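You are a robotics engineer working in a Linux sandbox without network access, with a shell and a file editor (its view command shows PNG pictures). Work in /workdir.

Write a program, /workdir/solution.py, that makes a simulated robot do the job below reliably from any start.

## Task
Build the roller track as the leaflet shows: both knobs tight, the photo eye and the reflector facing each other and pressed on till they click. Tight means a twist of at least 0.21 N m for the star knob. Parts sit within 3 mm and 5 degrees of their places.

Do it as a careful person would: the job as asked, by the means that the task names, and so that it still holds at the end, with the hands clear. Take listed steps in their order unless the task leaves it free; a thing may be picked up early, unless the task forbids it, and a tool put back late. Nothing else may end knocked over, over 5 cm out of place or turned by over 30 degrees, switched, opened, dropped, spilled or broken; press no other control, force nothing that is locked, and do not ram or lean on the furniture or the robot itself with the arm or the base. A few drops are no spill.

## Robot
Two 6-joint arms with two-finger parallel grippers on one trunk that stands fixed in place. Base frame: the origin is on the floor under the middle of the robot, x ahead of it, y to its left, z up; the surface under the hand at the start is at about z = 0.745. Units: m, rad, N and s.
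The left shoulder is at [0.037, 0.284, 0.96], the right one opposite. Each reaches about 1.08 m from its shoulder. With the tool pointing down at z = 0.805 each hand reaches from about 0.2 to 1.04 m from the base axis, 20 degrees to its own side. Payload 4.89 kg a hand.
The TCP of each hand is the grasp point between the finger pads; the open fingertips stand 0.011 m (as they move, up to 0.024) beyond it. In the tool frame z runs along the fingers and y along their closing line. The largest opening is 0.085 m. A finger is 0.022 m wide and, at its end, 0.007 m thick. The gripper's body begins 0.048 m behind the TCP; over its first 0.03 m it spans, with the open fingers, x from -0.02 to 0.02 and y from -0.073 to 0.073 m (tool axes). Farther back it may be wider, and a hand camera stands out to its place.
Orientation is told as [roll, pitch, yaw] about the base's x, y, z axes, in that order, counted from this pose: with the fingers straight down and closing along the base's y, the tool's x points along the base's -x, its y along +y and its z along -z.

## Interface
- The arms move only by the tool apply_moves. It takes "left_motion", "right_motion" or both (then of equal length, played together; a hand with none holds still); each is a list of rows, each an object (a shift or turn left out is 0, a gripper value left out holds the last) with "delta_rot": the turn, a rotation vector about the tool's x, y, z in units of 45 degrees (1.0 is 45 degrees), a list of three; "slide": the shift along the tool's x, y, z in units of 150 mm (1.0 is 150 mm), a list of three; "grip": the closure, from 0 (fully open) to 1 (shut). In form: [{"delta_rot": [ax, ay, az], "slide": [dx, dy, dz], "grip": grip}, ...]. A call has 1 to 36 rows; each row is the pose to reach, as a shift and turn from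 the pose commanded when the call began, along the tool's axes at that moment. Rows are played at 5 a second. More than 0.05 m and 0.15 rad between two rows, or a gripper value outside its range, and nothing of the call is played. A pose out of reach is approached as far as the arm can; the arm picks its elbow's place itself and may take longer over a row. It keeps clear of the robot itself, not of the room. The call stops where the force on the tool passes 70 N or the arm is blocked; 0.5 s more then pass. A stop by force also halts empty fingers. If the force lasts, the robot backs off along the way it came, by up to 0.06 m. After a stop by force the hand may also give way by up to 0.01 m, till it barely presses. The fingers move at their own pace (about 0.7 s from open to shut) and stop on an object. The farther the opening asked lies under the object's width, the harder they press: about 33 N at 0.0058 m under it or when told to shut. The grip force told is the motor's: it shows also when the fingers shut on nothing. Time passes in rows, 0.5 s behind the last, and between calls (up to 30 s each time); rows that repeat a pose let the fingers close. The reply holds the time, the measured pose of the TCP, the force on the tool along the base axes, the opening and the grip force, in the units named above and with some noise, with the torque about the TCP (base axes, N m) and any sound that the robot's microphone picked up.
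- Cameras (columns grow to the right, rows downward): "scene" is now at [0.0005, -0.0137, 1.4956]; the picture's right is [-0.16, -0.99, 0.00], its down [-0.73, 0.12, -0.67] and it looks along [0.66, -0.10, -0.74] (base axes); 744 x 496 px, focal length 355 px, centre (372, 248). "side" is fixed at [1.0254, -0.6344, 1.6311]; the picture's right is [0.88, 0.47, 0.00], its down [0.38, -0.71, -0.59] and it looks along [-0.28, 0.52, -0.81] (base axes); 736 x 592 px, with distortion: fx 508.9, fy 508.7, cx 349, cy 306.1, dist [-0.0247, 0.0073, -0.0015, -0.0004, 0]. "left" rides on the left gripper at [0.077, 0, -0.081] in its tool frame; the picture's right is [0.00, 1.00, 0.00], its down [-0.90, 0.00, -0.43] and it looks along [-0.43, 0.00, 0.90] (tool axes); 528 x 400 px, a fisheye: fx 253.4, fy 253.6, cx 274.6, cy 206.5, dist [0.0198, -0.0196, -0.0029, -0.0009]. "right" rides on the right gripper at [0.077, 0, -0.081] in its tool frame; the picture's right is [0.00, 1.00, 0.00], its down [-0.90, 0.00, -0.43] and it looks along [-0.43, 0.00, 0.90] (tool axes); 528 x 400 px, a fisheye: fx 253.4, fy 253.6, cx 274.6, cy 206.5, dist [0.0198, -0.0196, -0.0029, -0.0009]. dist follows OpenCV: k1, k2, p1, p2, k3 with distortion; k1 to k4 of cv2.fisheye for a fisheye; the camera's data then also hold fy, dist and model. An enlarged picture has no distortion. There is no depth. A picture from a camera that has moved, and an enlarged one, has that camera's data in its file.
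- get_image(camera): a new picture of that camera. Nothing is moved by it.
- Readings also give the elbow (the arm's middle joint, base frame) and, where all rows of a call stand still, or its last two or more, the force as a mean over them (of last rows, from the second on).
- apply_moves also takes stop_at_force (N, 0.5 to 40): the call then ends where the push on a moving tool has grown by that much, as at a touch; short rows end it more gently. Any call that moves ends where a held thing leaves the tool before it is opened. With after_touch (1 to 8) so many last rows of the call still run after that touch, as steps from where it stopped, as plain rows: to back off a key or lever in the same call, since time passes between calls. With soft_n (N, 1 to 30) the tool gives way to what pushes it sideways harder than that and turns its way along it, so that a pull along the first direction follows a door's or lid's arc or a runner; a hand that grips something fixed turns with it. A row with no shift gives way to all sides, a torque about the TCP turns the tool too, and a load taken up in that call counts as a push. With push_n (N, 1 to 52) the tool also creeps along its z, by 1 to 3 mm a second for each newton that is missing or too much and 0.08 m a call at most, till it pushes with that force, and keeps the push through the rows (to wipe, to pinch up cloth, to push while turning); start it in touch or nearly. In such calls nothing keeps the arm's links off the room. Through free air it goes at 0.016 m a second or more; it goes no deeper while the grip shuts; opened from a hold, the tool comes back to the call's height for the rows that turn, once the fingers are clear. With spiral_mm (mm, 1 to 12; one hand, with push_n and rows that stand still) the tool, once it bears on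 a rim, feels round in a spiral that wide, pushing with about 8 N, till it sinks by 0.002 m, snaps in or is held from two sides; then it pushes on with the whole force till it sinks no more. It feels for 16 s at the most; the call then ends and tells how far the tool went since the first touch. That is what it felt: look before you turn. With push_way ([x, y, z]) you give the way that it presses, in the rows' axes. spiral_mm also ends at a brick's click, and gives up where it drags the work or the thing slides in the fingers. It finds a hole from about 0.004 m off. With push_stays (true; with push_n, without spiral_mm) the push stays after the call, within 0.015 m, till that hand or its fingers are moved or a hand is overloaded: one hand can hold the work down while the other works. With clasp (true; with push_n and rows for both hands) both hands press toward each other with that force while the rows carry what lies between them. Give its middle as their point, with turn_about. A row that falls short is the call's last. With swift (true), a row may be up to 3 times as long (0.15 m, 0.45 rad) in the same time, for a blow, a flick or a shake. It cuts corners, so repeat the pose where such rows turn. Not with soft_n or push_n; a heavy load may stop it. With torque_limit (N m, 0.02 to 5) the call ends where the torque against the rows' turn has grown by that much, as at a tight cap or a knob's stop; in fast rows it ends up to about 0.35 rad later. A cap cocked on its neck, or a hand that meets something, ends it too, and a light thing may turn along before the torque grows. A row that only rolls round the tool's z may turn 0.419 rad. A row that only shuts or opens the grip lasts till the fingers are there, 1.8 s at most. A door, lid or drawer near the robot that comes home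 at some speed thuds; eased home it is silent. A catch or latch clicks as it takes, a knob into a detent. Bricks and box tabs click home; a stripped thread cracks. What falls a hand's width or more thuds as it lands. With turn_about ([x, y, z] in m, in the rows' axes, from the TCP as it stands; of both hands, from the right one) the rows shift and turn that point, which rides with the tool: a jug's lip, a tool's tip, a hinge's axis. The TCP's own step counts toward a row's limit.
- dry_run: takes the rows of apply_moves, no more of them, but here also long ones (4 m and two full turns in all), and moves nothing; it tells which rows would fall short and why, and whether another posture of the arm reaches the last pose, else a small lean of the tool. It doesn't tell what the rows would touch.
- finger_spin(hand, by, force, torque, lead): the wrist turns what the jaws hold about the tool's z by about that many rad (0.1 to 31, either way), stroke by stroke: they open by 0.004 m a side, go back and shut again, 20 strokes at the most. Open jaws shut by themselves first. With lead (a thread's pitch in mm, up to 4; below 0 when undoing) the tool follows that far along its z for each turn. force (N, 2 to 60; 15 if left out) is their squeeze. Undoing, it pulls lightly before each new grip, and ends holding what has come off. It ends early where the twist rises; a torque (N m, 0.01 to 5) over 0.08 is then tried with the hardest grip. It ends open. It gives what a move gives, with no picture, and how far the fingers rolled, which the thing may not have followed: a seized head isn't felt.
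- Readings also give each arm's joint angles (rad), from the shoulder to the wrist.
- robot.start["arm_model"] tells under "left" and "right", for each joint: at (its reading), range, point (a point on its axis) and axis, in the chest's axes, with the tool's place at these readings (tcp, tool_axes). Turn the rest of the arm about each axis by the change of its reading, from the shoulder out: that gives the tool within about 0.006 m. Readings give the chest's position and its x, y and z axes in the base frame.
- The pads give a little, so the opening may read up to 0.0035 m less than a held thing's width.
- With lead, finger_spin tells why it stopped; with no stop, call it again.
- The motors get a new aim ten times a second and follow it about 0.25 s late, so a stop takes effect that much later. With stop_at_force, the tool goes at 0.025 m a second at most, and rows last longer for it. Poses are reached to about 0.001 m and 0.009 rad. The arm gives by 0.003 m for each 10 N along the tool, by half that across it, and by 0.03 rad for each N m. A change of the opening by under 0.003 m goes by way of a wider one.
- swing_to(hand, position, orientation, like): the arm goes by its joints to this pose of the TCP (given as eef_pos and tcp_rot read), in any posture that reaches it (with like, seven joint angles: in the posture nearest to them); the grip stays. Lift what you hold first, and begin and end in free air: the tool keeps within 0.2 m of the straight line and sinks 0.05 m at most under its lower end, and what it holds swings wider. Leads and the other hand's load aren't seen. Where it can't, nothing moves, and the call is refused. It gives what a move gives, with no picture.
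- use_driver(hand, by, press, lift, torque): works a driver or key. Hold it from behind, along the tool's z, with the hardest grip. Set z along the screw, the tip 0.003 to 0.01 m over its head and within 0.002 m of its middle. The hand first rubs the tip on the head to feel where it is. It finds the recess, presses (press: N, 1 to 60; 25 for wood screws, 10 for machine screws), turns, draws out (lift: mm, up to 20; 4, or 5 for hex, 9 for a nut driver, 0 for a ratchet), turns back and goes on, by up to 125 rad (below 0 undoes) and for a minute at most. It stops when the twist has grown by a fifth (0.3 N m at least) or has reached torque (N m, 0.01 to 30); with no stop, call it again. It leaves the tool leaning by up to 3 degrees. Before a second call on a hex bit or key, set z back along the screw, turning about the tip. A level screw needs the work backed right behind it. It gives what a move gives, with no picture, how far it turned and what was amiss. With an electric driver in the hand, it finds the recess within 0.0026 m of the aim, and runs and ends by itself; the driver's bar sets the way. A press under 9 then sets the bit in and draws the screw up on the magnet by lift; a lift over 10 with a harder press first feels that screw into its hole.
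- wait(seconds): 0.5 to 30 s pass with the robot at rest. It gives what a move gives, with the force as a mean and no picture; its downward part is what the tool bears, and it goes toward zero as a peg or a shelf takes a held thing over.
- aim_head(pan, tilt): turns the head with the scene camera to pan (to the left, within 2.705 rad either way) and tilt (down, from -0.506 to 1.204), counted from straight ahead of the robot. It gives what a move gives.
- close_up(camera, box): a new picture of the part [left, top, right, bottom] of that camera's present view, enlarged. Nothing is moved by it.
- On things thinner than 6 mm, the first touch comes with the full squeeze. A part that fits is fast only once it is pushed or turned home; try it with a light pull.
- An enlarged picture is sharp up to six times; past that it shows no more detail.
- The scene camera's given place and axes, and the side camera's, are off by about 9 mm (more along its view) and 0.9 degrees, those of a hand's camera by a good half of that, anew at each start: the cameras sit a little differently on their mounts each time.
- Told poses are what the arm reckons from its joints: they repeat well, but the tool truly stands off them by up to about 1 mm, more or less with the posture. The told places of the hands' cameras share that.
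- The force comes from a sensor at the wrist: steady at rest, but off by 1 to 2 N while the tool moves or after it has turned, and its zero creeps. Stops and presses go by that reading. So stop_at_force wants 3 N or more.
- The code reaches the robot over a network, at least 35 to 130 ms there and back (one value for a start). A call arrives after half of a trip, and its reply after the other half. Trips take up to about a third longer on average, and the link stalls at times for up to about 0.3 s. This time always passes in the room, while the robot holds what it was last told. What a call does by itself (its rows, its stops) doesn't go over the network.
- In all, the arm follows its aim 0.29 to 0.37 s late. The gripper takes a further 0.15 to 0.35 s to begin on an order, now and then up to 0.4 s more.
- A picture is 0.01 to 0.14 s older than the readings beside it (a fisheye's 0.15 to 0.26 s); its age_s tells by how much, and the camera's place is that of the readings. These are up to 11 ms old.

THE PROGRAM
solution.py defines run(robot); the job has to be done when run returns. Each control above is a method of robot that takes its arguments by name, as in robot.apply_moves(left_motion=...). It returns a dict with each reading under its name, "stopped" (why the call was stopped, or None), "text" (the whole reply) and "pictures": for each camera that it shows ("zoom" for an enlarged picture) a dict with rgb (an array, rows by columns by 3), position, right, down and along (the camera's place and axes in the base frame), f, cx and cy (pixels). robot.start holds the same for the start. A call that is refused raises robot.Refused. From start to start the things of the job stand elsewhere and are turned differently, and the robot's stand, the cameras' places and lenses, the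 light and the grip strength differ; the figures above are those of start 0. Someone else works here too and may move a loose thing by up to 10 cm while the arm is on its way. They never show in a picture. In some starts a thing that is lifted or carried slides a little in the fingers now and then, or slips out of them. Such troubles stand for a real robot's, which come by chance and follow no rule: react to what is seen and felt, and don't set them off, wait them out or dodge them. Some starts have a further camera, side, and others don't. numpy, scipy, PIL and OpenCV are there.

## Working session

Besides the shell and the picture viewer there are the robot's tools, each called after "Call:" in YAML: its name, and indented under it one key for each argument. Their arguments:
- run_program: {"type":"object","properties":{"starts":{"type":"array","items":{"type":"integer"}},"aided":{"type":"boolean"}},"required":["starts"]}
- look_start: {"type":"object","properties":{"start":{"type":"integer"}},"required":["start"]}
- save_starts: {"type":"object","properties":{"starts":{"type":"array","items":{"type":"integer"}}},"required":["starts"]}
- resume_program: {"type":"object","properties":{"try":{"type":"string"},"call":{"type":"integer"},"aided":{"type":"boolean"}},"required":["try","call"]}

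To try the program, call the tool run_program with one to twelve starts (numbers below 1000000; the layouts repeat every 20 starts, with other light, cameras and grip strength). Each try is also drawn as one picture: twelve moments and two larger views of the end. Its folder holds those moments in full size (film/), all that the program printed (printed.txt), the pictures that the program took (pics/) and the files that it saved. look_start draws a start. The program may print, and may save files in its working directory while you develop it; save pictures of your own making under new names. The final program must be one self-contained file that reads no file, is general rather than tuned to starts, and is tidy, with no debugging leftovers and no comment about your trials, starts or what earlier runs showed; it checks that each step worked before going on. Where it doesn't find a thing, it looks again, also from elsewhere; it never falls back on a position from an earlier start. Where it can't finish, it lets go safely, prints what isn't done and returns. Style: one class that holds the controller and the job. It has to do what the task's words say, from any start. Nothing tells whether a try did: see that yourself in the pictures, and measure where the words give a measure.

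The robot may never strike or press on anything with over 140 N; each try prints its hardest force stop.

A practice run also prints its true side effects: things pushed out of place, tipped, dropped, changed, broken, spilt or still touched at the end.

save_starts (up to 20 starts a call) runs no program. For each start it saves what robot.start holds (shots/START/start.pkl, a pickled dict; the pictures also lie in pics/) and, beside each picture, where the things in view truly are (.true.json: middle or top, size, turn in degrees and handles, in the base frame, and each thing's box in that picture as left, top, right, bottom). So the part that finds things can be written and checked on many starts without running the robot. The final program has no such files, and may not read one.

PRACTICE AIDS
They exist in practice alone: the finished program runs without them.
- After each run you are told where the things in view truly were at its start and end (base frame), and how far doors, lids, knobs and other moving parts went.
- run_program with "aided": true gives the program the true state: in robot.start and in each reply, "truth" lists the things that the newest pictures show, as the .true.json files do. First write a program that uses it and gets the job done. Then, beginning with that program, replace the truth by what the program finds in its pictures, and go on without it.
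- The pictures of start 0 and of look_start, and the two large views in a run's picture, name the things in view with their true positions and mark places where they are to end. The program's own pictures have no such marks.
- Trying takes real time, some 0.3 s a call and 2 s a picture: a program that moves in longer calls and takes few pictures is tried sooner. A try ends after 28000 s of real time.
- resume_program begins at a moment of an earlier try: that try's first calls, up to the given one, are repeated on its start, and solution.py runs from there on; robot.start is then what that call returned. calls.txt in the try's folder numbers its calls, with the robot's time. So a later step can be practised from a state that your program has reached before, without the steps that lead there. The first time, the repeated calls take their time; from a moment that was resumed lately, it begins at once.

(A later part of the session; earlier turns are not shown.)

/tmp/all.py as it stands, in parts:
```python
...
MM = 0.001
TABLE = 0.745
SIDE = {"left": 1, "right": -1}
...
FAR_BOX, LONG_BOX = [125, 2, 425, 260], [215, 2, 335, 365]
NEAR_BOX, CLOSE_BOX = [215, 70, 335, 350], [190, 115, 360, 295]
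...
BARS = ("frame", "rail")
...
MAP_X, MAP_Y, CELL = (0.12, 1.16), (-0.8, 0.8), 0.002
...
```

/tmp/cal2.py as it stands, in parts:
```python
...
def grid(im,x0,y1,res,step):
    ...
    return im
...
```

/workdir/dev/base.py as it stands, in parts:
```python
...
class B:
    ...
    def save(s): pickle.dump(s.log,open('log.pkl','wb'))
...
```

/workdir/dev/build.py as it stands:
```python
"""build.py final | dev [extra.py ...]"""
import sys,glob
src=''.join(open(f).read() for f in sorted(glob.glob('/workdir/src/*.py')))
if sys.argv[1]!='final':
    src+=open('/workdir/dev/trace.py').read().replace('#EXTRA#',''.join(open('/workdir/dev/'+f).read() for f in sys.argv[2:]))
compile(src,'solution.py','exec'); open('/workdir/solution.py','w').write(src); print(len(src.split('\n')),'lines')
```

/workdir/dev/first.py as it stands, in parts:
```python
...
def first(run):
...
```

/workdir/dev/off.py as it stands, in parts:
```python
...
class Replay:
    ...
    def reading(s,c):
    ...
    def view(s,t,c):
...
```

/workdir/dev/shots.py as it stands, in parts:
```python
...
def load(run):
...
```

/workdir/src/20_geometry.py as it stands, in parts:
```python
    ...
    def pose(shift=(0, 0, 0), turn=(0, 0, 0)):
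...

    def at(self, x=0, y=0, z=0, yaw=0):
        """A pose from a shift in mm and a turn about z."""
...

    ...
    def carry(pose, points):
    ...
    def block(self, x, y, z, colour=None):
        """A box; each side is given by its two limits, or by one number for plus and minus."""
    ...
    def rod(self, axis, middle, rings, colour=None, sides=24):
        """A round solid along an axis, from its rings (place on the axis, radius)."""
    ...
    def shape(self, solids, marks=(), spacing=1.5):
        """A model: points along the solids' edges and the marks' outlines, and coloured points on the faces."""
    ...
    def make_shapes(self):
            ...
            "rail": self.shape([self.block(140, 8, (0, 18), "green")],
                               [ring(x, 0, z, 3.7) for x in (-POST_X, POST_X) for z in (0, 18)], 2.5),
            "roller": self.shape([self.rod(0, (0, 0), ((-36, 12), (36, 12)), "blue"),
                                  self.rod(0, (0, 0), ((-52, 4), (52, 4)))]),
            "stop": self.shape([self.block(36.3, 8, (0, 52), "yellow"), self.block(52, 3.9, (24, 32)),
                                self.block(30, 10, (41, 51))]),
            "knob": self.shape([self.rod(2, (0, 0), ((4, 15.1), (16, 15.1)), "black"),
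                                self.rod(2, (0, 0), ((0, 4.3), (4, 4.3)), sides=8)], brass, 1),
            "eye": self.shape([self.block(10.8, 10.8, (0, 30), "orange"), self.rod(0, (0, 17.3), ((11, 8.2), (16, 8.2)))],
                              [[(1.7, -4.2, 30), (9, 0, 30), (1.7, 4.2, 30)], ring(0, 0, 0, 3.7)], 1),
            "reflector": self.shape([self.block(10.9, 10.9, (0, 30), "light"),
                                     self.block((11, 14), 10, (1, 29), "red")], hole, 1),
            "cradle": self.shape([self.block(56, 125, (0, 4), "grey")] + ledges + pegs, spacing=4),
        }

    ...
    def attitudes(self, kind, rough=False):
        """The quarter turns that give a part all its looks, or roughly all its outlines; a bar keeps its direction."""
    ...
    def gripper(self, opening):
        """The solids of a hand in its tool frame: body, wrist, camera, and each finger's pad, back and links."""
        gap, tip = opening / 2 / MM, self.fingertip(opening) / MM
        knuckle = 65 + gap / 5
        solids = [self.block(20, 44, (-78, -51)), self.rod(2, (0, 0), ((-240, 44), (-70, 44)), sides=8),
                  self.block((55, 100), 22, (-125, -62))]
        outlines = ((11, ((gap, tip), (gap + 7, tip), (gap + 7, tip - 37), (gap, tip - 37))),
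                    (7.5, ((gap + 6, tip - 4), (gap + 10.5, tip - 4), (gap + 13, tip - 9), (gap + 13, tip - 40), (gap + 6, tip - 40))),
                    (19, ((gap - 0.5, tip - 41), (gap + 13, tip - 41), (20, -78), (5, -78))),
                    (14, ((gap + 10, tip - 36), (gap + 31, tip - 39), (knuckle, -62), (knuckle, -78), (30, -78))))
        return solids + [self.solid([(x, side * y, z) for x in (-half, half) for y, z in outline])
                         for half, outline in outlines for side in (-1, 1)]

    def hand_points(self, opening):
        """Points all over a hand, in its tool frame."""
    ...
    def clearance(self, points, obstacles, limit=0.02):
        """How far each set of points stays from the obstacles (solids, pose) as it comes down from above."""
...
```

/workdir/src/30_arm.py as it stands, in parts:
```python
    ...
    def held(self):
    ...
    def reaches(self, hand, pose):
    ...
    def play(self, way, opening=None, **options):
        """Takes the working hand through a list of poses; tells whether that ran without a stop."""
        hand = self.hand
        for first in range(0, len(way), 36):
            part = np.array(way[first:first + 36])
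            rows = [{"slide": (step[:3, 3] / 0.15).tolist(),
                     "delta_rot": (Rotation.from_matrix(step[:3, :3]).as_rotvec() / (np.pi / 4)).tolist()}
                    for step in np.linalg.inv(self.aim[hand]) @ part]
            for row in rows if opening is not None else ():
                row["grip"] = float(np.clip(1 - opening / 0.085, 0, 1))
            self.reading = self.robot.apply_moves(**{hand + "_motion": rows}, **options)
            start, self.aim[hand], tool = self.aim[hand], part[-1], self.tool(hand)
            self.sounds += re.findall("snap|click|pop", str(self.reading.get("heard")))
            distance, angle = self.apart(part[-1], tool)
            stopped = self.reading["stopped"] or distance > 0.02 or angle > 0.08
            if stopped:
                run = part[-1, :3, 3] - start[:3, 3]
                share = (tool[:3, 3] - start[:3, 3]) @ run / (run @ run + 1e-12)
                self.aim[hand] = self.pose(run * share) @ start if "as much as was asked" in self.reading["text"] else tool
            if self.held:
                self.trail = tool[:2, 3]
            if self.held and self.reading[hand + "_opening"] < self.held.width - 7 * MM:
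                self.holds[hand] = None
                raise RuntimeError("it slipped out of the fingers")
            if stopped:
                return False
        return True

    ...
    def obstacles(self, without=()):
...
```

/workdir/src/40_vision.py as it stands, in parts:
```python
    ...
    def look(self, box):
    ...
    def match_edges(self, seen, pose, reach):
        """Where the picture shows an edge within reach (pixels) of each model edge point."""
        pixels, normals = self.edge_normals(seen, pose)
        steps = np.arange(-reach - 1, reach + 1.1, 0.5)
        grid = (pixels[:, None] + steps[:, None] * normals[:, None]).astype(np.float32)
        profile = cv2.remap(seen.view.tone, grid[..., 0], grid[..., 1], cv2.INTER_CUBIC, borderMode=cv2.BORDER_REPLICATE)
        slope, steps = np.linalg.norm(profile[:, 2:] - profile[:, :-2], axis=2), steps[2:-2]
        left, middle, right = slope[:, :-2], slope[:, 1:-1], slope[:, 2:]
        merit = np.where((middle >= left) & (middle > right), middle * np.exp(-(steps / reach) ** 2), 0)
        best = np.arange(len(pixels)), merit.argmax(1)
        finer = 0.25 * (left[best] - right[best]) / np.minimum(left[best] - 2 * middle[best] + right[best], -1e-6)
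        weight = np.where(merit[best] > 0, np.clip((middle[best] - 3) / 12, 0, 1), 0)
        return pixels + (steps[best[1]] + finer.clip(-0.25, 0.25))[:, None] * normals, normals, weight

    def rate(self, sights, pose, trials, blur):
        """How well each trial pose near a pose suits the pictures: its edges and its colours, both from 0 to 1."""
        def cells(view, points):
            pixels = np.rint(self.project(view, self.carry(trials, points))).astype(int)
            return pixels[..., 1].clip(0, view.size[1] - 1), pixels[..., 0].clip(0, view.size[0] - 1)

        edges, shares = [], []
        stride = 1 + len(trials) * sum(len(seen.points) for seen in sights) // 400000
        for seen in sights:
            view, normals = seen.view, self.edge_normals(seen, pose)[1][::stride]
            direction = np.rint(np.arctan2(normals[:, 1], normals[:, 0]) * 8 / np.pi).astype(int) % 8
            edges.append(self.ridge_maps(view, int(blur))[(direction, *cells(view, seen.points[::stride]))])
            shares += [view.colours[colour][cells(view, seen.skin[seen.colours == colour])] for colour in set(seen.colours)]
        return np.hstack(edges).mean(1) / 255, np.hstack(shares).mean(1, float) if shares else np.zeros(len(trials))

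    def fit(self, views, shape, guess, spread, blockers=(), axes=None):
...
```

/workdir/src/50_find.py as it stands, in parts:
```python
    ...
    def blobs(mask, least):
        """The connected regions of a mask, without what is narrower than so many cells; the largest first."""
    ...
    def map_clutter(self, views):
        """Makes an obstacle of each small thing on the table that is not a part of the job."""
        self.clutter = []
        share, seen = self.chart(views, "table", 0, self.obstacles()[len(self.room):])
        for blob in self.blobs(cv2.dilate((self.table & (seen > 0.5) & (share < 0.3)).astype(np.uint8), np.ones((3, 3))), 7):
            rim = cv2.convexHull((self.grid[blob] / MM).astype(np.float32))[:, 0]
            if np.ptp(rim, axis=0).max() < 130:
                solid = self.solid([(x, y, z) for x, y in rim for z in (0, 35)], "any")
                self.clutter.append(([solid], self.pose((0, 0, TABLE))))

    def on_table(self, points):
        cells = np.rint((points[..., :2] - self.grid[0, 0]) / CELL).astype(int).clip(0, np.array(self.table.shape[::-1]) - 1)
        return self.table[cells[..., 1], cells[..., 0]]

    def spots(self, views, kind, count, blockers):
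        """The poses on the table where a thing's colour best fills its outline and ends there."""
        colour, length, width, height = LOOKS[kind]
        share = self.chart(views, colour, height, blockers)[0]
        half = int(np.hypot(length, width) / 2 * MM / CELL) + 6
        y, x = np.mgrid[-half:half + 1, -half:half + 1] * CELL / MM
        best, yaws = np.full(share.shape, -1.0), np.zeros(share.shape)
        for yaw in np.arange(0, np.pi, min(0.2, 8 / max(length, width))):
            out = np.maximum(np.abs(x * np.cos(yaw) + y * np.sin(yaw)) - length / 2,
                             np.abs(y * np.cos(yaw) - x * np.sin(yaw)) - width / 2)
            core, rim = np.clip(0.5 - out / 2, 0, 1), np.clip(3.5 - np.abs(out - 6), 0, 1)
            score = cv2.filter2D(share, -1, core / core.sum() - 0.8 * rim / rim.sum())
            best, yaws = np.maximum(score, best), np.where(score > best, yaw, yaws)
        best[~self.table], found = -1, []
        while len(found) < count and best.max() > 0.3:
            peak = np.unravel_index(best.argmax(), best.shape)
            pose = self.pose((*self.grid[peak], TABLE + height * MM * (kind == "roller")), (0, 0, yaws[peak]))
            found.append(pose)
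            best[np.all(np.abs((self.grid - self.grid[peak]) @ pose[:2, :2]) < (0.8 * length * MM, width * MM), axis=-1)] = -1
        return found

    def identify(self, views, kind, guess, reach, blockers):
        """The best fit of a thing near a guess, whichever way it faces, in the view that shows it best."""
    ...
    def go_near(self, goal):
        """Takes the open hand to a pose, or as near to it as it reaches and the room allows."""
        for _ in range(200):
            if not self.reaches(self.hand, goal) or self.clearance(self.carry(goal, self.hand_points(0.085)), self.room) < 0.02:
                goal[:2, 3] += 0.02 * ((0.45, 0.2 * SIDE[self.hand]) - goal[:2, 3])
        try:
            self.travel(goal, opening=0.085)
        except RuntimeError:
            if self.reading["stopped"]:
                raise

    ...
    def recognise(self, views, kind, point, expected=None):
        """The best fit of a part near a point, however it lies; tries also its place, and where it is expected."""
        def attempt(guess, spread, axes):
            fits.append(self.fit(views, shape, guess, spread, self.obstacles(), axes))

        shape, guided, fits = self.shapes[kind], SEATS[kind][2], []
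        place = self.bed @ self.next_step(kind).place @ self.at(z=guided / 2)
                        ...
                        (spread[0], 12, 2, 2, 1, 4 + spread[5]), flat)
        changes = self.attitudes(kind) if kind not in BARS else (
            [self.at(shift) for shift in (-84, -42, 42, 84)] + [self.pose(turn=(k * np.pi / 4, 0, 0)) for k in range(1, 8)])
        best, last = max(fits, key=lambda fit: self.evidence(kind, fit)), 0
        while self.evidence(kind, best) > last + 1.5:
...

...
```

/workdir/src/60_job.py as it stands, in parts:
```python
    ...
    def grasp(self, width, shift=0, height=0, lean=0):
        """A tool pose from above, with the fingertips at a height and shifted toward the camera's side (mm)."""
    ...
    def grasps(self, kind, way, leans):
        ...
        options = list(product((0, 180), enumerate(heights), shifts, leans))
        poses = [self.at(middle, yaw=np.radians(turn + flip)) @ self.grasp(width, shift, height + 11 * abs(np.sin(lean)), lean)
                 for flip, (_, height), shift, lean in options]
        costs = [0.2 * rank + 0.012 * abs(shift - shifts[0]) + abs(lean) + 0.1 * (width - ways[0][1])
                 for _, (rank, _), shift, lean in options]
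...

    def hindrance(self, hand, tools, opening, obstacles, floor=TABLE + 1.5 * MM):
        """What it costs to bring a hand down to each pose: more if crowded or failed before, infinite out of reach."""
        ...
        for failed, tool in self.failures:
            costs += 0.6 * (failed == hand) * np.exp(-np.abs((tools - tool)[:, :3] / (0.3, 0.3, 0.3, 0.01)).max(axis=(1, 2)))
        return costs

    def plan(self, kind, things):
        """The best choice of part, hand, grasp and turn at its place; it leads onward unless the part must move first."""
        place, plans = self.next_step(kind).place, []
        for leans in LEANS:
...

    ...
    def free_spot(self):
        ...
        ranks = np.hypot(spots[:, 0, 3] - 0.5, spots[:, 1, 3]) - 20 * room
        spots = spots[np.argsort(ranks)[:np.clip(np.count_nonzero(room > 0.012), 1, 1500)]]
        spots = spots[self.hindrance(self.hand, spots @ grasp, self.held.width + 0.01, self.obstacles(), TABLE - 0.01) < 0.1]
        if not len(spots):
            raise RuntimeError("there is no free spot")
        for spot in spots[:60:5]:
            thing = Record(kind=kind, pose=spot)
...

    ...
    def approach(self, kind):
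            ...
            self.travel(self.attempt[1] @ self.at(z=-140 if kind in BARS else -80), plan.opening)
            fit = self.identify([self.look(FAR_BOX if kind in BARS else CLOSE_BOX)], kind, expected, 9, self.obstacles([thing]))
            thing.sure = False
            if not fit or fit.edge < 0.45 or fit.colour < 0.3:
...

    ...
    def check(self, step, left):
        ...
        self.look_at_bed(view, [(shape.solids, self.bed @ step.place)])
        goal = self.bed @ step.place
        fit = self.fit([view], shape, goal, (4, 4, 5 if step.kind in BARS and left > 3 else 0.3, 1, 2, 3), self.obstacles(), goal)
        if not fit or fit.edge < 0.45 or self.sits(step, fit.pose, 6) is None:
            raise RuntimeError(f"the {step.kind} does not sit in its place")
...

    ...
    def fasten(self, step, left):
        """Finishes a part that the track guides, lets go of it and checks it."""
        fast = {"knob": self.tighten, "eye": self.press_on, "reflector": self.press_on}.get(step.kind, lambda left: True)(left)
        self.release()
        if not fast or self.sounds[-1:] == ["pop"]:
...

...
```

```bash
cd /workdir; cp -r src dev/src_022; python3 - <<'EOF'
import re
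def sub(path, old, new):
    s=open(path).read()
    assert s.count(old)==1, (path, old, s.count(old))
    open(path,'w').write(s.replace(old,new))
g='src/20_geometry.py'
sub(g,'''            "eye": self.shape([self.block(10.8, 10.8, (0, 30), "orange"), self.rod(0, (0, 17.3), ((11, 8.2), (16, 8.2)))],
''','''            "eye": self.shape([self.block(10.8, 10.8, (0, 30), "orange"),
                               self.rod(0, (0, 17.3), ((11, 8.2), (16, 8.2)))],
''')
sub(g,'''                    (7.5, ((gap + 6, tip - 4), (gap + 10.5, tip - 4), (gap + 13, tip - 9), (gap + 13, tip - 40), (gap + 6, tip - 40))),
''','''                    (7.5, ((gap + 6, tip - 4), (gap + 10.5, tip - 4), (gap + 13, tip - 9), (gap + 13, tip - 40),
                           (gap + 6, tip - 40))),
''')
a='src/30_arm.py'
sub(a,'''                self.aim[hand] = self.pose(run * share) @ start if "as much as was asked" in self.reading["text"] else tool
''','''                touched = "as much as was asked" in self.reading["text"]
                self.aim[hand] = self.pose(run * share) @ start if touched else tool
''')
v='src/40_vision.py'
sub(v,'''        profile = cv2.remap(seen.view.tone, grid[..., 0], grid[..., 1], cv2.INTER_CUBIC, borderMode=cv2.BORDER_REPLICATE)
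''','''        profile = cv2.remap(seen.view.tone, grid, None, cv2.INTER_CUBIC, borderMode=cv2.BORDER_REPLICATE)
''')
sub(v,'''            shares += [view.colours[colour][cells(view, seen.skin[seen.colours == colour])] for colour in set(seen.colours)]
''','''            shares += [view.colours[colour][cells(view, seen.skin[seen.colours == colour])]
                       for colour in set(seen.colours)]
''')
f='src/50_find.py'
sub(f,'''        for blob in self.blobs(cv2.dilate((self.table & (seen > 0.5) & (share < 0.3)).astype(np.uint8), np.ones((3, 3))), 7):
''','''        covered = self.table & (seen > 0.5) & (share < 0.3)
        for blob in self.blobs(cv2.dilate(covered.astype(np.uint8), np.ones((3, 3))), 7):
''')
sub(f,'''        cells = np.rint((points[..., :2] - self.grid[0, 0]) / CELL).astype(int).clip(0, np.array(self.table.shape[::-1]) - 1)
        return self.table[cells[..., 1], cells[..., 0]]
''','''        cells = np.rint((points[..., :2] - self.grid[0, 0]) / CELL).astype(int)
        cells = cells.clip(0, np.array(self.table.shape[::-1]) - 1)
        return self.table[cells[..., 1], cells[..., 0]]
''')
sub(f,'''            found.append(pose)
            best[np.all(np.abs((self.grid - self.grid[peak]) @ pose[:2, :2]) < (0.8 * length * MM, width * MM), axis=-1)] = -1
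''','''            found.append(pose)
            away = np.abs((self.grid - self.grid[peak]) @ pose[:2, :2]) / MM
            best[np.all(away < (0.8 * length, width), axis=-1)] = -1
''')
sub(f,'''            if not self.reaches(self.hand, goal) or self.clearance(self.carry(goal, self.hand_points(0.085)), self.room) < 0.02:
                goal[:2, 3] += 0.02 * ((0.45, 0.2 * SIDE[self.hand]) - goal[:2, 3])
''','''            gap = self.clearance(self.carry(goal, self.hand_points(0.085)), self.room)
            if gap >= 0.02 and self.reaches(self.hand, goal):
                break
            goal[:2, 3] += 0.02 * ((0.45, 0.2 * SIDE[self.hand]) - goal[:2, 3])
''')
sub(f,'''        changes = self.attitudes(kind) if kind not in BARS else (
            [self.at(shift) for shift in (-84, -42, 42, 84)] + [self.pose(turn=(k * np.pi / 4, 0, 0)) for k in range(1, 8)])
''','''        rolls = [self.pose(turn=(k * np.pi / 4, 0, 0)) for k in range(1, 8)]
        changes = [self.at(shift) for shift in (-84, -42, 42, 84)] + rolls if kind in BARS else self.attitudes(kind)
''')
j='src/60_job.py'
sub(j,'''        poses = [self.at(middle, yaw=np.radians(turn + flip)) @ self.grasp(width, shift, height + 11 * abs(np.sin(lean)), lean)
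''','''        poses = [self.at(middle, yaw=np.radians(turn + flip))
                 @ self.grasp(width, shift, height + 11 * abs(np.sin(lean)), lean)
''')
sub(j,'''            costs += 0.6 * (failed == hand) * np.exp(-np.abs((tools - tool)[:, :3] / (0.3, 0.3, 0.3, 0.01)).max(axis=(1, 2)))
''','''            unlike = np.abs((tools - tool)[:, :3] / (0.3, 0.3, 0.3, 0.01)).max(axis=(1, 2))
            costs += 0.6 * (failed == hand) * np.exp(-unlike)
''')
sub(j,'''        """The best choice of part, hand, grasp and turn at its place; it leads onward unless the part must move first."""
''','''        """The best part, hand, grasp and turn at its place; the plan leads onward unless the part must move first."""
''')
sub(j,'''        spots = spots[np.argsort(ranks)[:np.clip(np.count_nonzero(room > 0.012), 1, 1500)]]
        spots = spots[self.hindrance(self.hand, spots @ grasp, self.held.width + 0.01, self.obstacles(), TABLE - 0.01) < 0.1]
''','''        spots = spots[np.argsort(ranks)[:np.clip(np.count_nonzero(room > 0.012), 1, 1500)]]
        costs = [self.hindrance(self.hand, some @ grasp, self.held.width + 0.01, self.obstacles(), TABLE - 0.01)
                 for some in np.array_split(spots, 1 + len(spots) // 200)]
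        spots = spots[np.concatenate(costs) < 0.1]
''')
sub(j,'''            fit = self.identify([self.look(FAR_BOX if kind in BARS else CLOSE_BOX)], kind, expected, 9, self.obstacles([thing]))
''','''            view = self.look(FAR_BOX if kind in BARS else CLOSE_BOX)
            fit = self.identify([view], kind, expected, 9, self.obstacles([thing]))
''')
sub(j,'''        goal = self.bed @ step.place
        fit = self.fit([view], shape, goal, (4, 4, 5 if step.kind in BARS and left > 3 else 0.3, 1, 2, 3), self.obstacles(), goal)
''','''        goal, rise = self.bed @ step.place, 5 if step.kind in BARS and left > 3 else 0.3
        fit = self.fit([view], shape, goal, (4, 4, rise, 1, 2, 3), self.obstacles(), goal)
''')
sub(j,'''        fast = {"knob": self.tighten, "eye": self.press_on, "reflector": self.press_on}.get(step.kind, lambda left: True)(left)
''','''        finish = {"knob": self.tighten, "eye": self.press_on, "reflector": self.press_on}.get(step.kind)
        fast = finish(left) if finish else True
''')
EOF
awk 'length>120 {print FILENAME": "FNR": "length}' src/*.py
python3 - <<'EOF'
import cv2, numpy as np
rng=np.random.default_rng(0)
im=rng.random((200,300,3)).astype(np.float32)
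g=(rng.random((50,13,2))*250-10).astype(np.float32)
a=cv2.remap(im,g[...,0],g[...,1],cv2.INTER_CUBIC,borderMode=cv2.BORDER_REPLICATE)
b=cv2.remap(im,g,None,cv2.INTER_CUBIC,borderMode=cv2.BORDER_REPLICATE)
print(np.abs(a-b).max(), cv2.__version__)
EOF
python3 dev/build.py dev; (OMP_NUM_THREADS=1 timeout 550 python3 dev/smoke.py 016_start48 66 2>&1 | tail -20); free -m
```

```text
0.0 4.12.0
1503 lines
stopped at call 66 end of log
               total        used        free      shared  buff/cache   available
Mem:            3984         352        3428          13         433        3632
Swap:              0           0           0
```

```bash
cd /workdir; python3 dev/build.py final; python3 -m pyflakes solution.py 2>&1 | head; python3 -c "import ast;ast.parse(open('solution.py').read())"; grep -n "truth\|pickle\|open(" solution.py; md5sum solution.py; cp solution.py dev/final_023.py
```

```text
1396 lines
python3.13: No module named pyflakes
8eeb70fe2fe62493c5810d47c8cca942  solution.py
```

Call:
run_program:
  starts: [92,93,94,95,96,97]

```text
start 92: the program ran to its end; ended at 1512 s after 418 calls; force stops 0; side effects: none; picture: runs/023_start92/film.png
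truly, at the start (base frame, m): track bed middle [0.431, 0.064, 0.788], turned -175.0 degrees; side frame middle [0.583, -0.064, 0.762], turned 5.0 degrees; guide rail middle [0.673, -0.307, 0.754], turned 161.0 degrees; side frame middle [0.579, -0.135, 0.762], turned -177.0 degrees; guide rail middle [0.752, -0.197, 0.754], turned -5.0 degrees; conveyor roller middle [0.614, 0.486, 0.757], turned 96.0 degrees; conveyor roller middle [0.327, 0.508, 0.757], turned 92.0 degrees; conveyor roller middle [0.522, 0.226, 0.757], turned -174.0 degrees; conveyor roller middle [0.286, 0.313, 0.757], turned -82.0 degrees; conveyor roller middle [0.69, 0.358, 0.763], turned 0.0 degrees; end stop middle [0.705, 0.116, 0.771], turned -16.0 degrees; star knob middle [0.65, 0.249, 0.753], turned -31.0 degrees; star knob middle [0.618, 0.011, 0.753], turned -90.0 degrees; photo eye middle [0.737, 0.446, 0.76], turned -23.0 degrees; reflector middle [0.64, 0.086, 0.76], turned 141.0 degrees; roller cradle middle [0.586, 0.358, 0.755], turned -90.0 degrees
truly, at the end (base frame, m): track bed middle [0.431, 0.063, 0.788], turned -174.0 degrees; side frame middle [0.427, 0.109, 0.78], turned -174.0 degrees; guide rail middle [0.436, 0.018, 0.806], turned 6.0 degrees; side frame middle [0.436, 0.017, 0.78], turned -174.0 degrees; guide rail middle [0.427, 0.109, 0.806], turned 6.0 degrees; conveyor roller middle [0.494, 0.069, 0.791], turned 6.0 degrees; conveyor roller middle [0.41, 0.061, 0.791], turned 6.0 degrees; conveyor roller middle [0.536, 0.073, 0.791], turned 6.0 degrees; conveyor roller middle [0.369, 0.058, 0.791], turned 6.0 degrees; conveyor roller middle [0.453, 0.065, 0.791], turned -174.0 degrees; end stop middle [0.327, 0.052, 0.789], turned -174.0 degrees; star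 knob middle [0.299, 0.097, 0.823], turned 121.0 degrees; star knob middle [0.308, 0.005, 0.823], turned 59.0 degrees; photo eye middle [0.554, 0.119, 0.83], turned -174.0 degrees; reflector middle [0.562, 0.032, 0.83], turned -174.0 degrees; bearing box middle [0.461, -0.82, 0.75], turned -88.0 degrees
roller: it slipped out of the fingers
rail: the rail does not sit in its place
rail: it slipped out of the fingers

start 93: the program ran to its end; ended at 1061 s after 274 calls; force stops 0; side effects: none; picture: runs/023_start93/film.png
truly, at the start (base frame, m): track bed middle [0.703, 0.052, 0.788], turned -91.0 degrees; side frame middle [0.634, -0.14, 0.762], turned -175.0 degrees; guide rail middle [0.756, -0.235, 0.754], turned 2.0 degrees; side frame middle [0.767, -0.193, 0.762], turned 2.0 degrees; guide rail middle [0.782, -0.319, 0.754], turned -15.0 degrees; conveyor roller middle [0.485, 0.341, 0.757], turned -131.0 degrees; conveyor roller middle [0.666, 0.399, 0.76], turned 163.0 degrees; conveyor roller middle [0.508, 0.293, 0.757], turned -97.0 degrees; conveyor roller middle [0.788, 0.308, 0.763], turned 0.0 degrees; conveyor roller middle [0.873, 0.131, 0.757], turned -4.0 degrees; end stop middle [0.81, 0.042, 0.771], turned -4.0 degrees; star knob middle [0.549, 0.145, 0.753], turned 97.0 degrees; star knob middle [0.849, -0.055, 0.753], turned -95.0 degrees; photo eye middle [0.547, 0.093, 0.76], turned -171.0 degrees; reflector middle [0.799, 0.46, 0.76], turned -44.0 degrees; roller cradle middle [0.736, 0.308, 0.755], turned -90.0 degrees
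truly, at the end (base frame, m): track bed middle [0.703, 0.052, 0.788], turned -91.0 degrees; side frame middle [0.657, 0.054, 0.78], turned -91.0 degrees; guide rail middle [0.657, 0.054, 0.806], turned 89.0 degrees; side frame middle [0.749, 0.052, 0.78], turned 89.0 degrees; guide rail middle [0.75, 0.052, 0.806], turned 89.0 degrees; conveyor roller middle [0.704, 0.074, 0.791], turned 89.0 degrees; conveyor roller middle [0.704, 0.116, 0.791], turned 89.0 degrees; conveyor roller middle [0.703, 0.032, 0.791], turned 89.0 degrees; conveyor roller middle [0.702, -0.01, 0.791], turned -91.0 degrees; conveyor roller middle [0.705, 0.158, 0.791], turned -91.0 degrees; end stop middle [0.701, -0.052, 0.789], turned -91.0 degrees; star knob middle [0.747, -0.077, 0.823], turned -25.0 degrees; star knob middle [0.655, -0.075, 0.823], turned 13.0 degrees; photo eye middle [0.662, 0.181, 0.83], turned -91.0 degrees; reflector middle [0.75, 0.179, 0.83], turned -91.0 degrees

start 94: the program ran to its end; ended at 1335 s after 356 calls; force stops 0; side effects: none; picture: runs/023_start94/film.png
truly, at the start (base frame, m): track bed middle [0.558, 0.112, 0.788], turned -95.0 degrees; side frame middle [0.615, -0.13, 0.762], turned 5.0 degrees; guide rail middle [0.601, -0.189, 0.754], turned 0.0 degrees; side frame middle [0.571, -0.353, 0.762], turned 180.0 degrees; guide rail middle [0.595, -0.234, 0.754], turned -179.0 degrees; conveyor roller middle [0.364, 0.315, 0.757], turned 8.0 degrees; conveyor roller middle [0.547, 0.351, 0.763], turned 0.0 degrees; conveyor roller middle [0.599, 0.351, 0.763], turned 0.0 degrees; conveyor roller middle [0.651, 0.351, 0.763], turned 0.0 degrees; conveyor roller middle [0.592, 0.432, 0.757], turned -118.0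 degrees; end stop middle [0.736, 0.134, 0.771], turned 8.0 degrees; star knob middle [0.681, 0.077, 0.753], turned -8.0 degrees; star knob middle [0.701, -0.007, 0.753], turned 170.0 degrees; photo eye middle [0.835, 0.381, 0.76], turned -38.0 degrees; reflector middle [0.398, 0.099, 0.76], turned -92.0 degrees; roller cradle middle [0.599, 0.351, 0.755], turned -90.0 degrees
truly, at the end (base frame, m): track bed middle [0.557, 0.112, 0.788], turned -95.0 degrees; side frame middle [0.511, 0.116, 0.78], turned 85.0 degrees; guide rail middle [0.603, 0.108, 0.806], turned -95.0 degrees; side frame middle [0.603, 0.108, 0.78], turned -94.0 degrees; guide rail middle [0.511, 0.115, 0.806], turned -95.0 degrees; conveyor roller middle [0.566, 0.217, 0.791], turned -95.0 degrees; conveyor roller middle [0.558, 0.132, 0.791], turned 85.0 degrees; conveyor roller middle [0.563, 0.175, 0.791], turned 85.0 degrees; conveyor roller middle [0.555, 0.091, 0.791], turned -95.0 degrees; conveyor roller middle [0.553, 0.049, 0.791], turned 85.0 degrees; end stop middle [0.549, 0.007, 0.789], turned -95.0 degrees; star knob middle [0.593, -0.019, 0.823], turned -140.0 degrees; star knob middle [0.501, -0.012, 0.823], turned 6.0 degrees; photo eye middle [0.524, 0.243, 0.83], turned -94.0 degrees; reflector middle [0.612, 0.236, 0.83], turned -94.0 degrees; bearing box middle [0.461, -0.82, 0.75], turned -88.0 degrees
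roller: it slipped out of the fingers
roller: it slipped out of the fingers

start 95: the program ran to its end; ended at 1114 s after 287 calls; force stops 0; side effects: none; picture: runs/023_start95/film.png
truly, at the start (base frame, m): track bed middle [0.511, -0.031, 0.788], turned -86.0 degrees; side frame middle [0.641, -0.514, 0.762], turned -163.0 degrees; guide rail middle [0.63, -0.295, 0.754], turned 10.0 degrees; side frame middle [0.585, -0.228, 0.762], turned 3.0 degrees; guide rail middle [0.54, -0.413, 0.754], turned 0.0 degrees; conveyor roller middle [0.468, 0.26, 0.763], turned -12.0 degrees; conveyor roller middle [0.519, 0.249, 0.763], turned -12.0 degrees; conveyor roller middle [0.361, 0.288, 0.757], turned -7.0 degrees; conveyor roller middle [0.62, 0.227, 0.763], turned -12.0 degrees; conveyor roller middle [0.671, 0.216, 0.763], turned -12.0 degrees; end stop middle [0.676, 0.008, 0.771], turned 73.0 degrees; star knob middle [0.635, -0.066, 0.753], turned -18.0 degrees; star knob middle [0.685, 0.074, 0.753], turned -83.0 degrees; photo eye middle [0.369, -0.001, 0.76], turned 106.0 degrees; reflector middle [0.746, 0.277, 0.76], turned 68.0 degrees; green lens middle [0.651, 0.465, 0.761], turned -90.0 degrees
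truly, at the end (base frame, m): track bed middle [0.511, -0.03, 0.788], turned -86.0 degrees; side frame middle [0.465, -0.033, 0.78], turned 94.0 degrees; guide rail middle [0.465, -0.034, 0.806], turned 94.0 degrees; side frame middle [0.557, -0.027, 0.78], turned 94.0 degrees; guide rail middle [0.557, -0.027, 0.806], turned -86.0 degrees; conveyor roller middle [0.512, -0.051, 0.791], turned -86.0 degrees; conveyor roller middle [0.515, -0.093, 0.791], turned -87.0 degrees; conveyor roller middle [0.504, 0.074, 0.791], turned -86.0 degrees; conveyor roller middle [0.507, 0.032, 0.791], turned -86.0 degrees; conveyor roller middle [0.509, -0.009, 0.791], turned -86.0 degrees; end stop middle [0.518, -0.135, 0.789], turned -86.0 degrees; star knob middle [0.566, -0.155, 0.823], turned -138.0 degrees; star knob middle [0.474, -0.161, 0.823], turned 113.0 degrees; photo eye middle [0.459, 0.094, 0.83], turned -86.0 degrees; reflector middle [0.547, 0.1, 0.83], turned -86.0 degrees; fuse box middle [0.461, -0.865, 0.748], turned -88.0 degrees

start 96: the program ran to its end; ended at 1077 s after 280 calls; force stops 0; side effects: none; picture: runs/023_start96/film.png
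truly, at the start (base frame, m): track bed middle [0.49, -0.038, 0.788], turned -92.0 degrees; side frame middle [0.643, -0.237, 0.762], turned -1.0 degrees; guide rail middle [0.715, -0.514, 0.754], turned -168.0 degrees; side frame middle [0.662, -0.333, 0.762], turned -177.0 degrees; guide rail middle [0.561, -0.434, 0.754], turned -6.0 degrees; conveyor roller middle [0.445, 0.207, 0.757], turned -170.0 degrees; conveyor roller middle [0.545, 0.217, 0.763], turned 176.0 degrees; conveyor roller middle [0.714, -0.08, 0.757], turned 136.0 degrees; conveyor roller middle [0.684, 0.21, 0.763], turned -2.0 degrees; conveyor roller middle [0.849, 0.255, 0.757], turned 150.0 degrees; end stop middle [0.783, -0.053, 0.771], turned -25.0 degrees; star knob middle [0.723, -0.17, 0.753], turned -173.0 degrees; star knob middle [0.621, -0.186, 0.753], turned 75.0 degrees; photo eye middle [0.762, 0.082, 0.76], turned -27.0 degrees; reflector middle [0.711, 0.074, 0.76], turned -149.0 degrees; roller cradle middle [0.632, 0.212, 0.755], turned -92.0 degrees
truly, at the end (base frame, m): track bed middle [0.489, -0.038, 0.788], turned -92.0 degrees; side frame middle [0.536, -0.04, 0.78], turned 88.0 degrees; guide rail middle [0.534, -0.04, 0.806], turned 88.0 degrees; side frame middle [0.443, -0.036, 0.78], turned -92.0 degrees; guide rail middle [0.443, -0.037, 0.806], turned 88.0 degrees; conveyor roller middle [0.494, 0.068, 0.791], turned 88.0 degrees; conveyor roller middle [0.486, -0.101, 0.791], turned 88.0 degrees; conveyor roller middle [0.492, 0.026, 0.791], turned 88.0 degrees; conveyor roller middle [0.488, -0.059, 0.791], turned -92.0 degrees; conveyor roller middle [0.49, -0.017, 0.791], turned 88.0 degrees; end stop middle [0.485, -0.143, 0.789], turned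 -92.0 degrees; star knob middle [0.438, -0.164, 0.823], turned 64.0 degrees; star knob middle [0.53, -0.168, 0.823], turned -177.0 degrees; photo eye middle [0.451, 0.092, 0.83], turned -92.0 degrees; reflector middle [0.539, 0.088, 0.83], turned -93.0 degrees; fuse box middle [0.511, -0.865, 0.748], turned -88.0 degrees

start 97: the program ran to its end; ended at 1477 s after 392 calls; force stops 0; side effects: track rail is still touched; track eye is still touched; picture: runs/023_start97/film.png
truly, at the start (base frame, m): track bed middle [0.411, -0.11, 0.788], turned -174.0 degrees; side frame middle [0.519, -0.263, 0.762], turned 4.0 degrees; guide rail middle [0.6, -0.364, 0.754], turned -178.0 degrees; side frame middle [0.684, -0.319, 0.762], turned 0.0 degrees; guide rail middle [0.508, -0.545, 0.754], turned 137.0 degrees; conveyor roller middle [0.414, 0.031, 0.757], turned 70.0 degrees; conveyor roller middle [0.419, 0.176, 0.757], turned -45.0 degrees; conveyor roller middle [0.697, 0.284, 0.757], turned 28.0 degrees; conveyor roller middle [0.319, 0.122, 0.757], turned -110.0 degrees; conveyor roller middle [0.652, 0.158, 0.761], turned -60.0 degrees; end stop middle [0.578, 0.054, 0.771], turned 70.0 degrees; star knob middle [0.708, -0.182, 0.753], turned 56.0 degrees; star knob middle [0.628, -0.155, 0.753], turned -52.0 degrees; photo eye middle [0.726, 0.038, 0.76], turned 109.0 degrees; reflector middle [0.723, -0.09, 0.76], turned -17.0 degrees; roller cradle middle [0.586, 0.158, 0.755], turned -90.0 degrees
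truly, at the end (base frame, m): track bed middle [0.412, -0.11, 0.788], turned -174.0 degrees; side frame middle [0.408, -0.065, 0.78], turned 6.0 degrees; guide rail middle [0.407, -0.064, 0.806], turned -174.0 degrees; side frame middle [0.417, -0.156, 0.78], turned 6.0 degrees; guide rail middle [0.417, -0.156, 0.806], turned -174.0 degrees; conveyor roller middle [0.476, -0.105, 0.791], turned -174.0 degrees; conveyor roller middle [0.433, -0.109, 0.791], turned -174.0 degrees; conveyor roller middle [0.392, -0.113, 0.791], turned 6.0 degrees; conveyor roller middle [0.517, -0.101, 0.791], turned 6.0 degrees; conveyor roller middle [0.35, -0.117, 0.791], turned -174.0 degrees; end stop middle [0.308, -0.121, 0.789], turned -174.0 degrees; star knob middle [0.28, -0.077, 0.823], turned 144.0 degrees; star knob middle [0.289, -0.168, 0.823], turned 99.0 degrees; photo eye middle [0.515, 0.032, 0.827], turned -90.0 degrees; reflector middle [0.723, -0.09, 0.76], turned -17.0 degrees; roller cradle middle [0.585, 0.158, 0.755], turned -90.0 degrees
roller: it slipped out of the fingers
eye: it slipped out of the fingers
eye: it slipped out of the fingers
eye: a move fell short
eye: a move fell short
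eye: a move fell short
eye: a move fell short
eye: a move fell short
eye: a move fell short
Not done: eye, reflector
The hands are not put away: a move fell short
```

View /workdir/runs/023_start97/film.png

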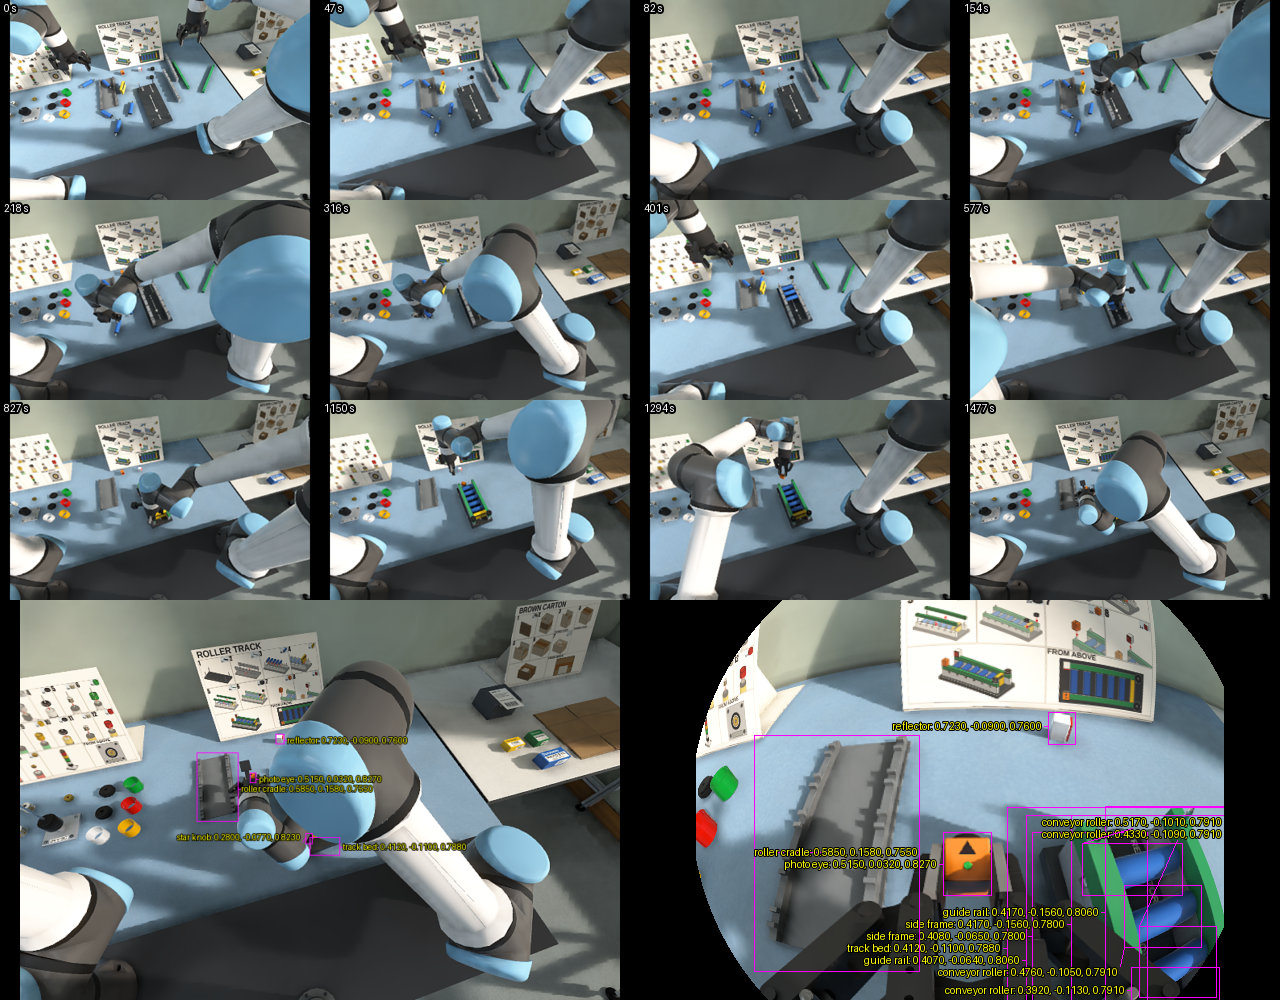

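```bash
cd /workdir; ls runs/023_start97 runs/023_start97/film; ls runs/023_start97/pics | tail -20; tail -75 runs/023_start97/calls.txt | cut -c1-220
```

```text
runs/023_start97:
calls.txt
film
film.png
pics
printed.txt
solution.py

runs/023_start97/film:
00_0s.png
01_47s.png
02_82s.png
03_154s.png
04_218s.png
05_316s.png
06_401s.png
07_577s.png
08_827s.png
09_1150s.png
10_1294s.png
11_1477s.png
409_zoom.json
409_zoom.png
411_zoom.json
411_zoom.png
415_zoom.json
415_zoom.png
417_zoom.json
417_zoom.png
419_zoom.json
419_zoom.png
421_zoom.json
421_zoom.png
424_zoom.json
424_zoom.png
426_zoom.json
426_zoom.png
428_zoom.json
428_zoom.png
430_zoom.json
430_zoom.png
318 1175.7 s close_up
319 1183.3 s apply_moves
320 1184.6 s apply_moves
321 1190.5 s apply_moves
322 1191.8 s apply_moves
323 1191.8 s close_up
324 1196.2 s apply_moves
325 1196.2 s close_up
326 1200.4 s apply_moves
327 1200.5 s close_up
328 1204.4 s apply_moves
329 1204.5 s close_up
330 1227.9 s apply_moves
331 1229.6 s apply_moves
332 1229.6 s close_up
333 1235.0 s apply_moves
334 1235.0 s close_up
335 1240.4 s apply_moves
336 1240.5 s close_up
337 1245.8 s apply_moves
338 1245.9 s close_up
339 1280.5 s apply_moves
340 1282.8 s apply_moves
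341 1284.3 s apply_moves
342 1287.0 s apply_moves
343 1289.1 s apply_moves
344 1293.8 s apply_moves
345 1300.3 s apply_moves
346 1303.6 s apply_moves
347 1305.2 s apply_moves
348 1306.9 s apply_moves
349 1314.8 s apply_moves
350 1315.7 s apply_moves
351 1317.0 s apply_moves
352 1317.0 s close_up
353 1321.4 s apply_moves
354 1322.7 s apply_moves
355 1322.8 s close_up
356 1326.9 s apply_moves
357 1328.2 s apply_moves
358 1328.2 s close_up
359 1332.2 s apply_moves
360 1332.3 s close_up
361 1339.7 s apply_moves
362 1340.9 s apply_moves
363 1345.7 s apply_moves
364 1345.7 s close_up
365 1350.1 s apply_moves
366 1350.1 s close_up
367 1354.3 s apply_moves
368 1354.3 s close_up
369 1358.3 s apply_moves
370 1358.4 s close_up
371 1381.2 s apply_moves
372 1381.2 s close_up
373 1386.6 s apply_moves
374 1386.6 s close_up
375 1392.0 s apply_moves
376 1392.0 s close_up
377 1397.4 s apply_moves
378 1397.4 s close_up
379 1429.3 s apply_moves
380 1433.0 s apply_moves
381 1434.5 s apply_moves
382 1437.2 s apply_moves
383 1439.2 s apply_moves
384 1443.9 s apply_moves
385 1453.3 s apply_moves
386 1459.6 s apply_moves
387 1462.5 s apply_moves
388 1465.3 s apply_moves
389 1468.1 s apply_moves
390 1470.9 s apply_moves
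391 1473.7 s apply_moves
392 1476.6 s apply_moves
```

```bash
cd /workdir; python3 - <<'EOF'
from PIL import Image
import glob, json
fs=sorted(glob.glob('runs/023_start97/pics/*_zoom.png'))[-20:]
print([f.split('/')[-1][:3] for f in fs])
ims=[Image.open(f).convert('RGB') for f in fs[-16:]]
W=Image.new('RGB',(1600,1500))
for k,im in enumerate(ims):
    im.thumbnail((400,375)); W.paste(im,(400*(k%4),375*(k//4)))
W.save('/tmp/m.png')
for f in fs[-4:]:
    d=json.load(open(f.replace('.png','.json'))); print({k:d[k] for k in d if k in('position','along','f')})
EOF
```

```text
['372', '374', '376', '378', '382', '384', '386', '388', '403', '406', '409', '411', '415', '417', '419', '421', '424', '426', '428', '430']
{'position': [0.5316, 0.215, 1.1535], 'along': [-0.0756, -0.4228, -0.9031], 'f': 1063.6}
{'position': [0.3207, 0.072, 1.1542], 'along': [0.4269, -0.0817, -0.9006], 'f': 1064.7}
{'position': [0.4636, -0.1401, 1.1537], 'along': [0.0846, 0.4256, -0.9009], 'f': 1064.7}
{'position': [0.6754, 0.003, 1.1545], 'along': [-0.4208, 0.0836, -0.9033], 'f': 1063.6}
```

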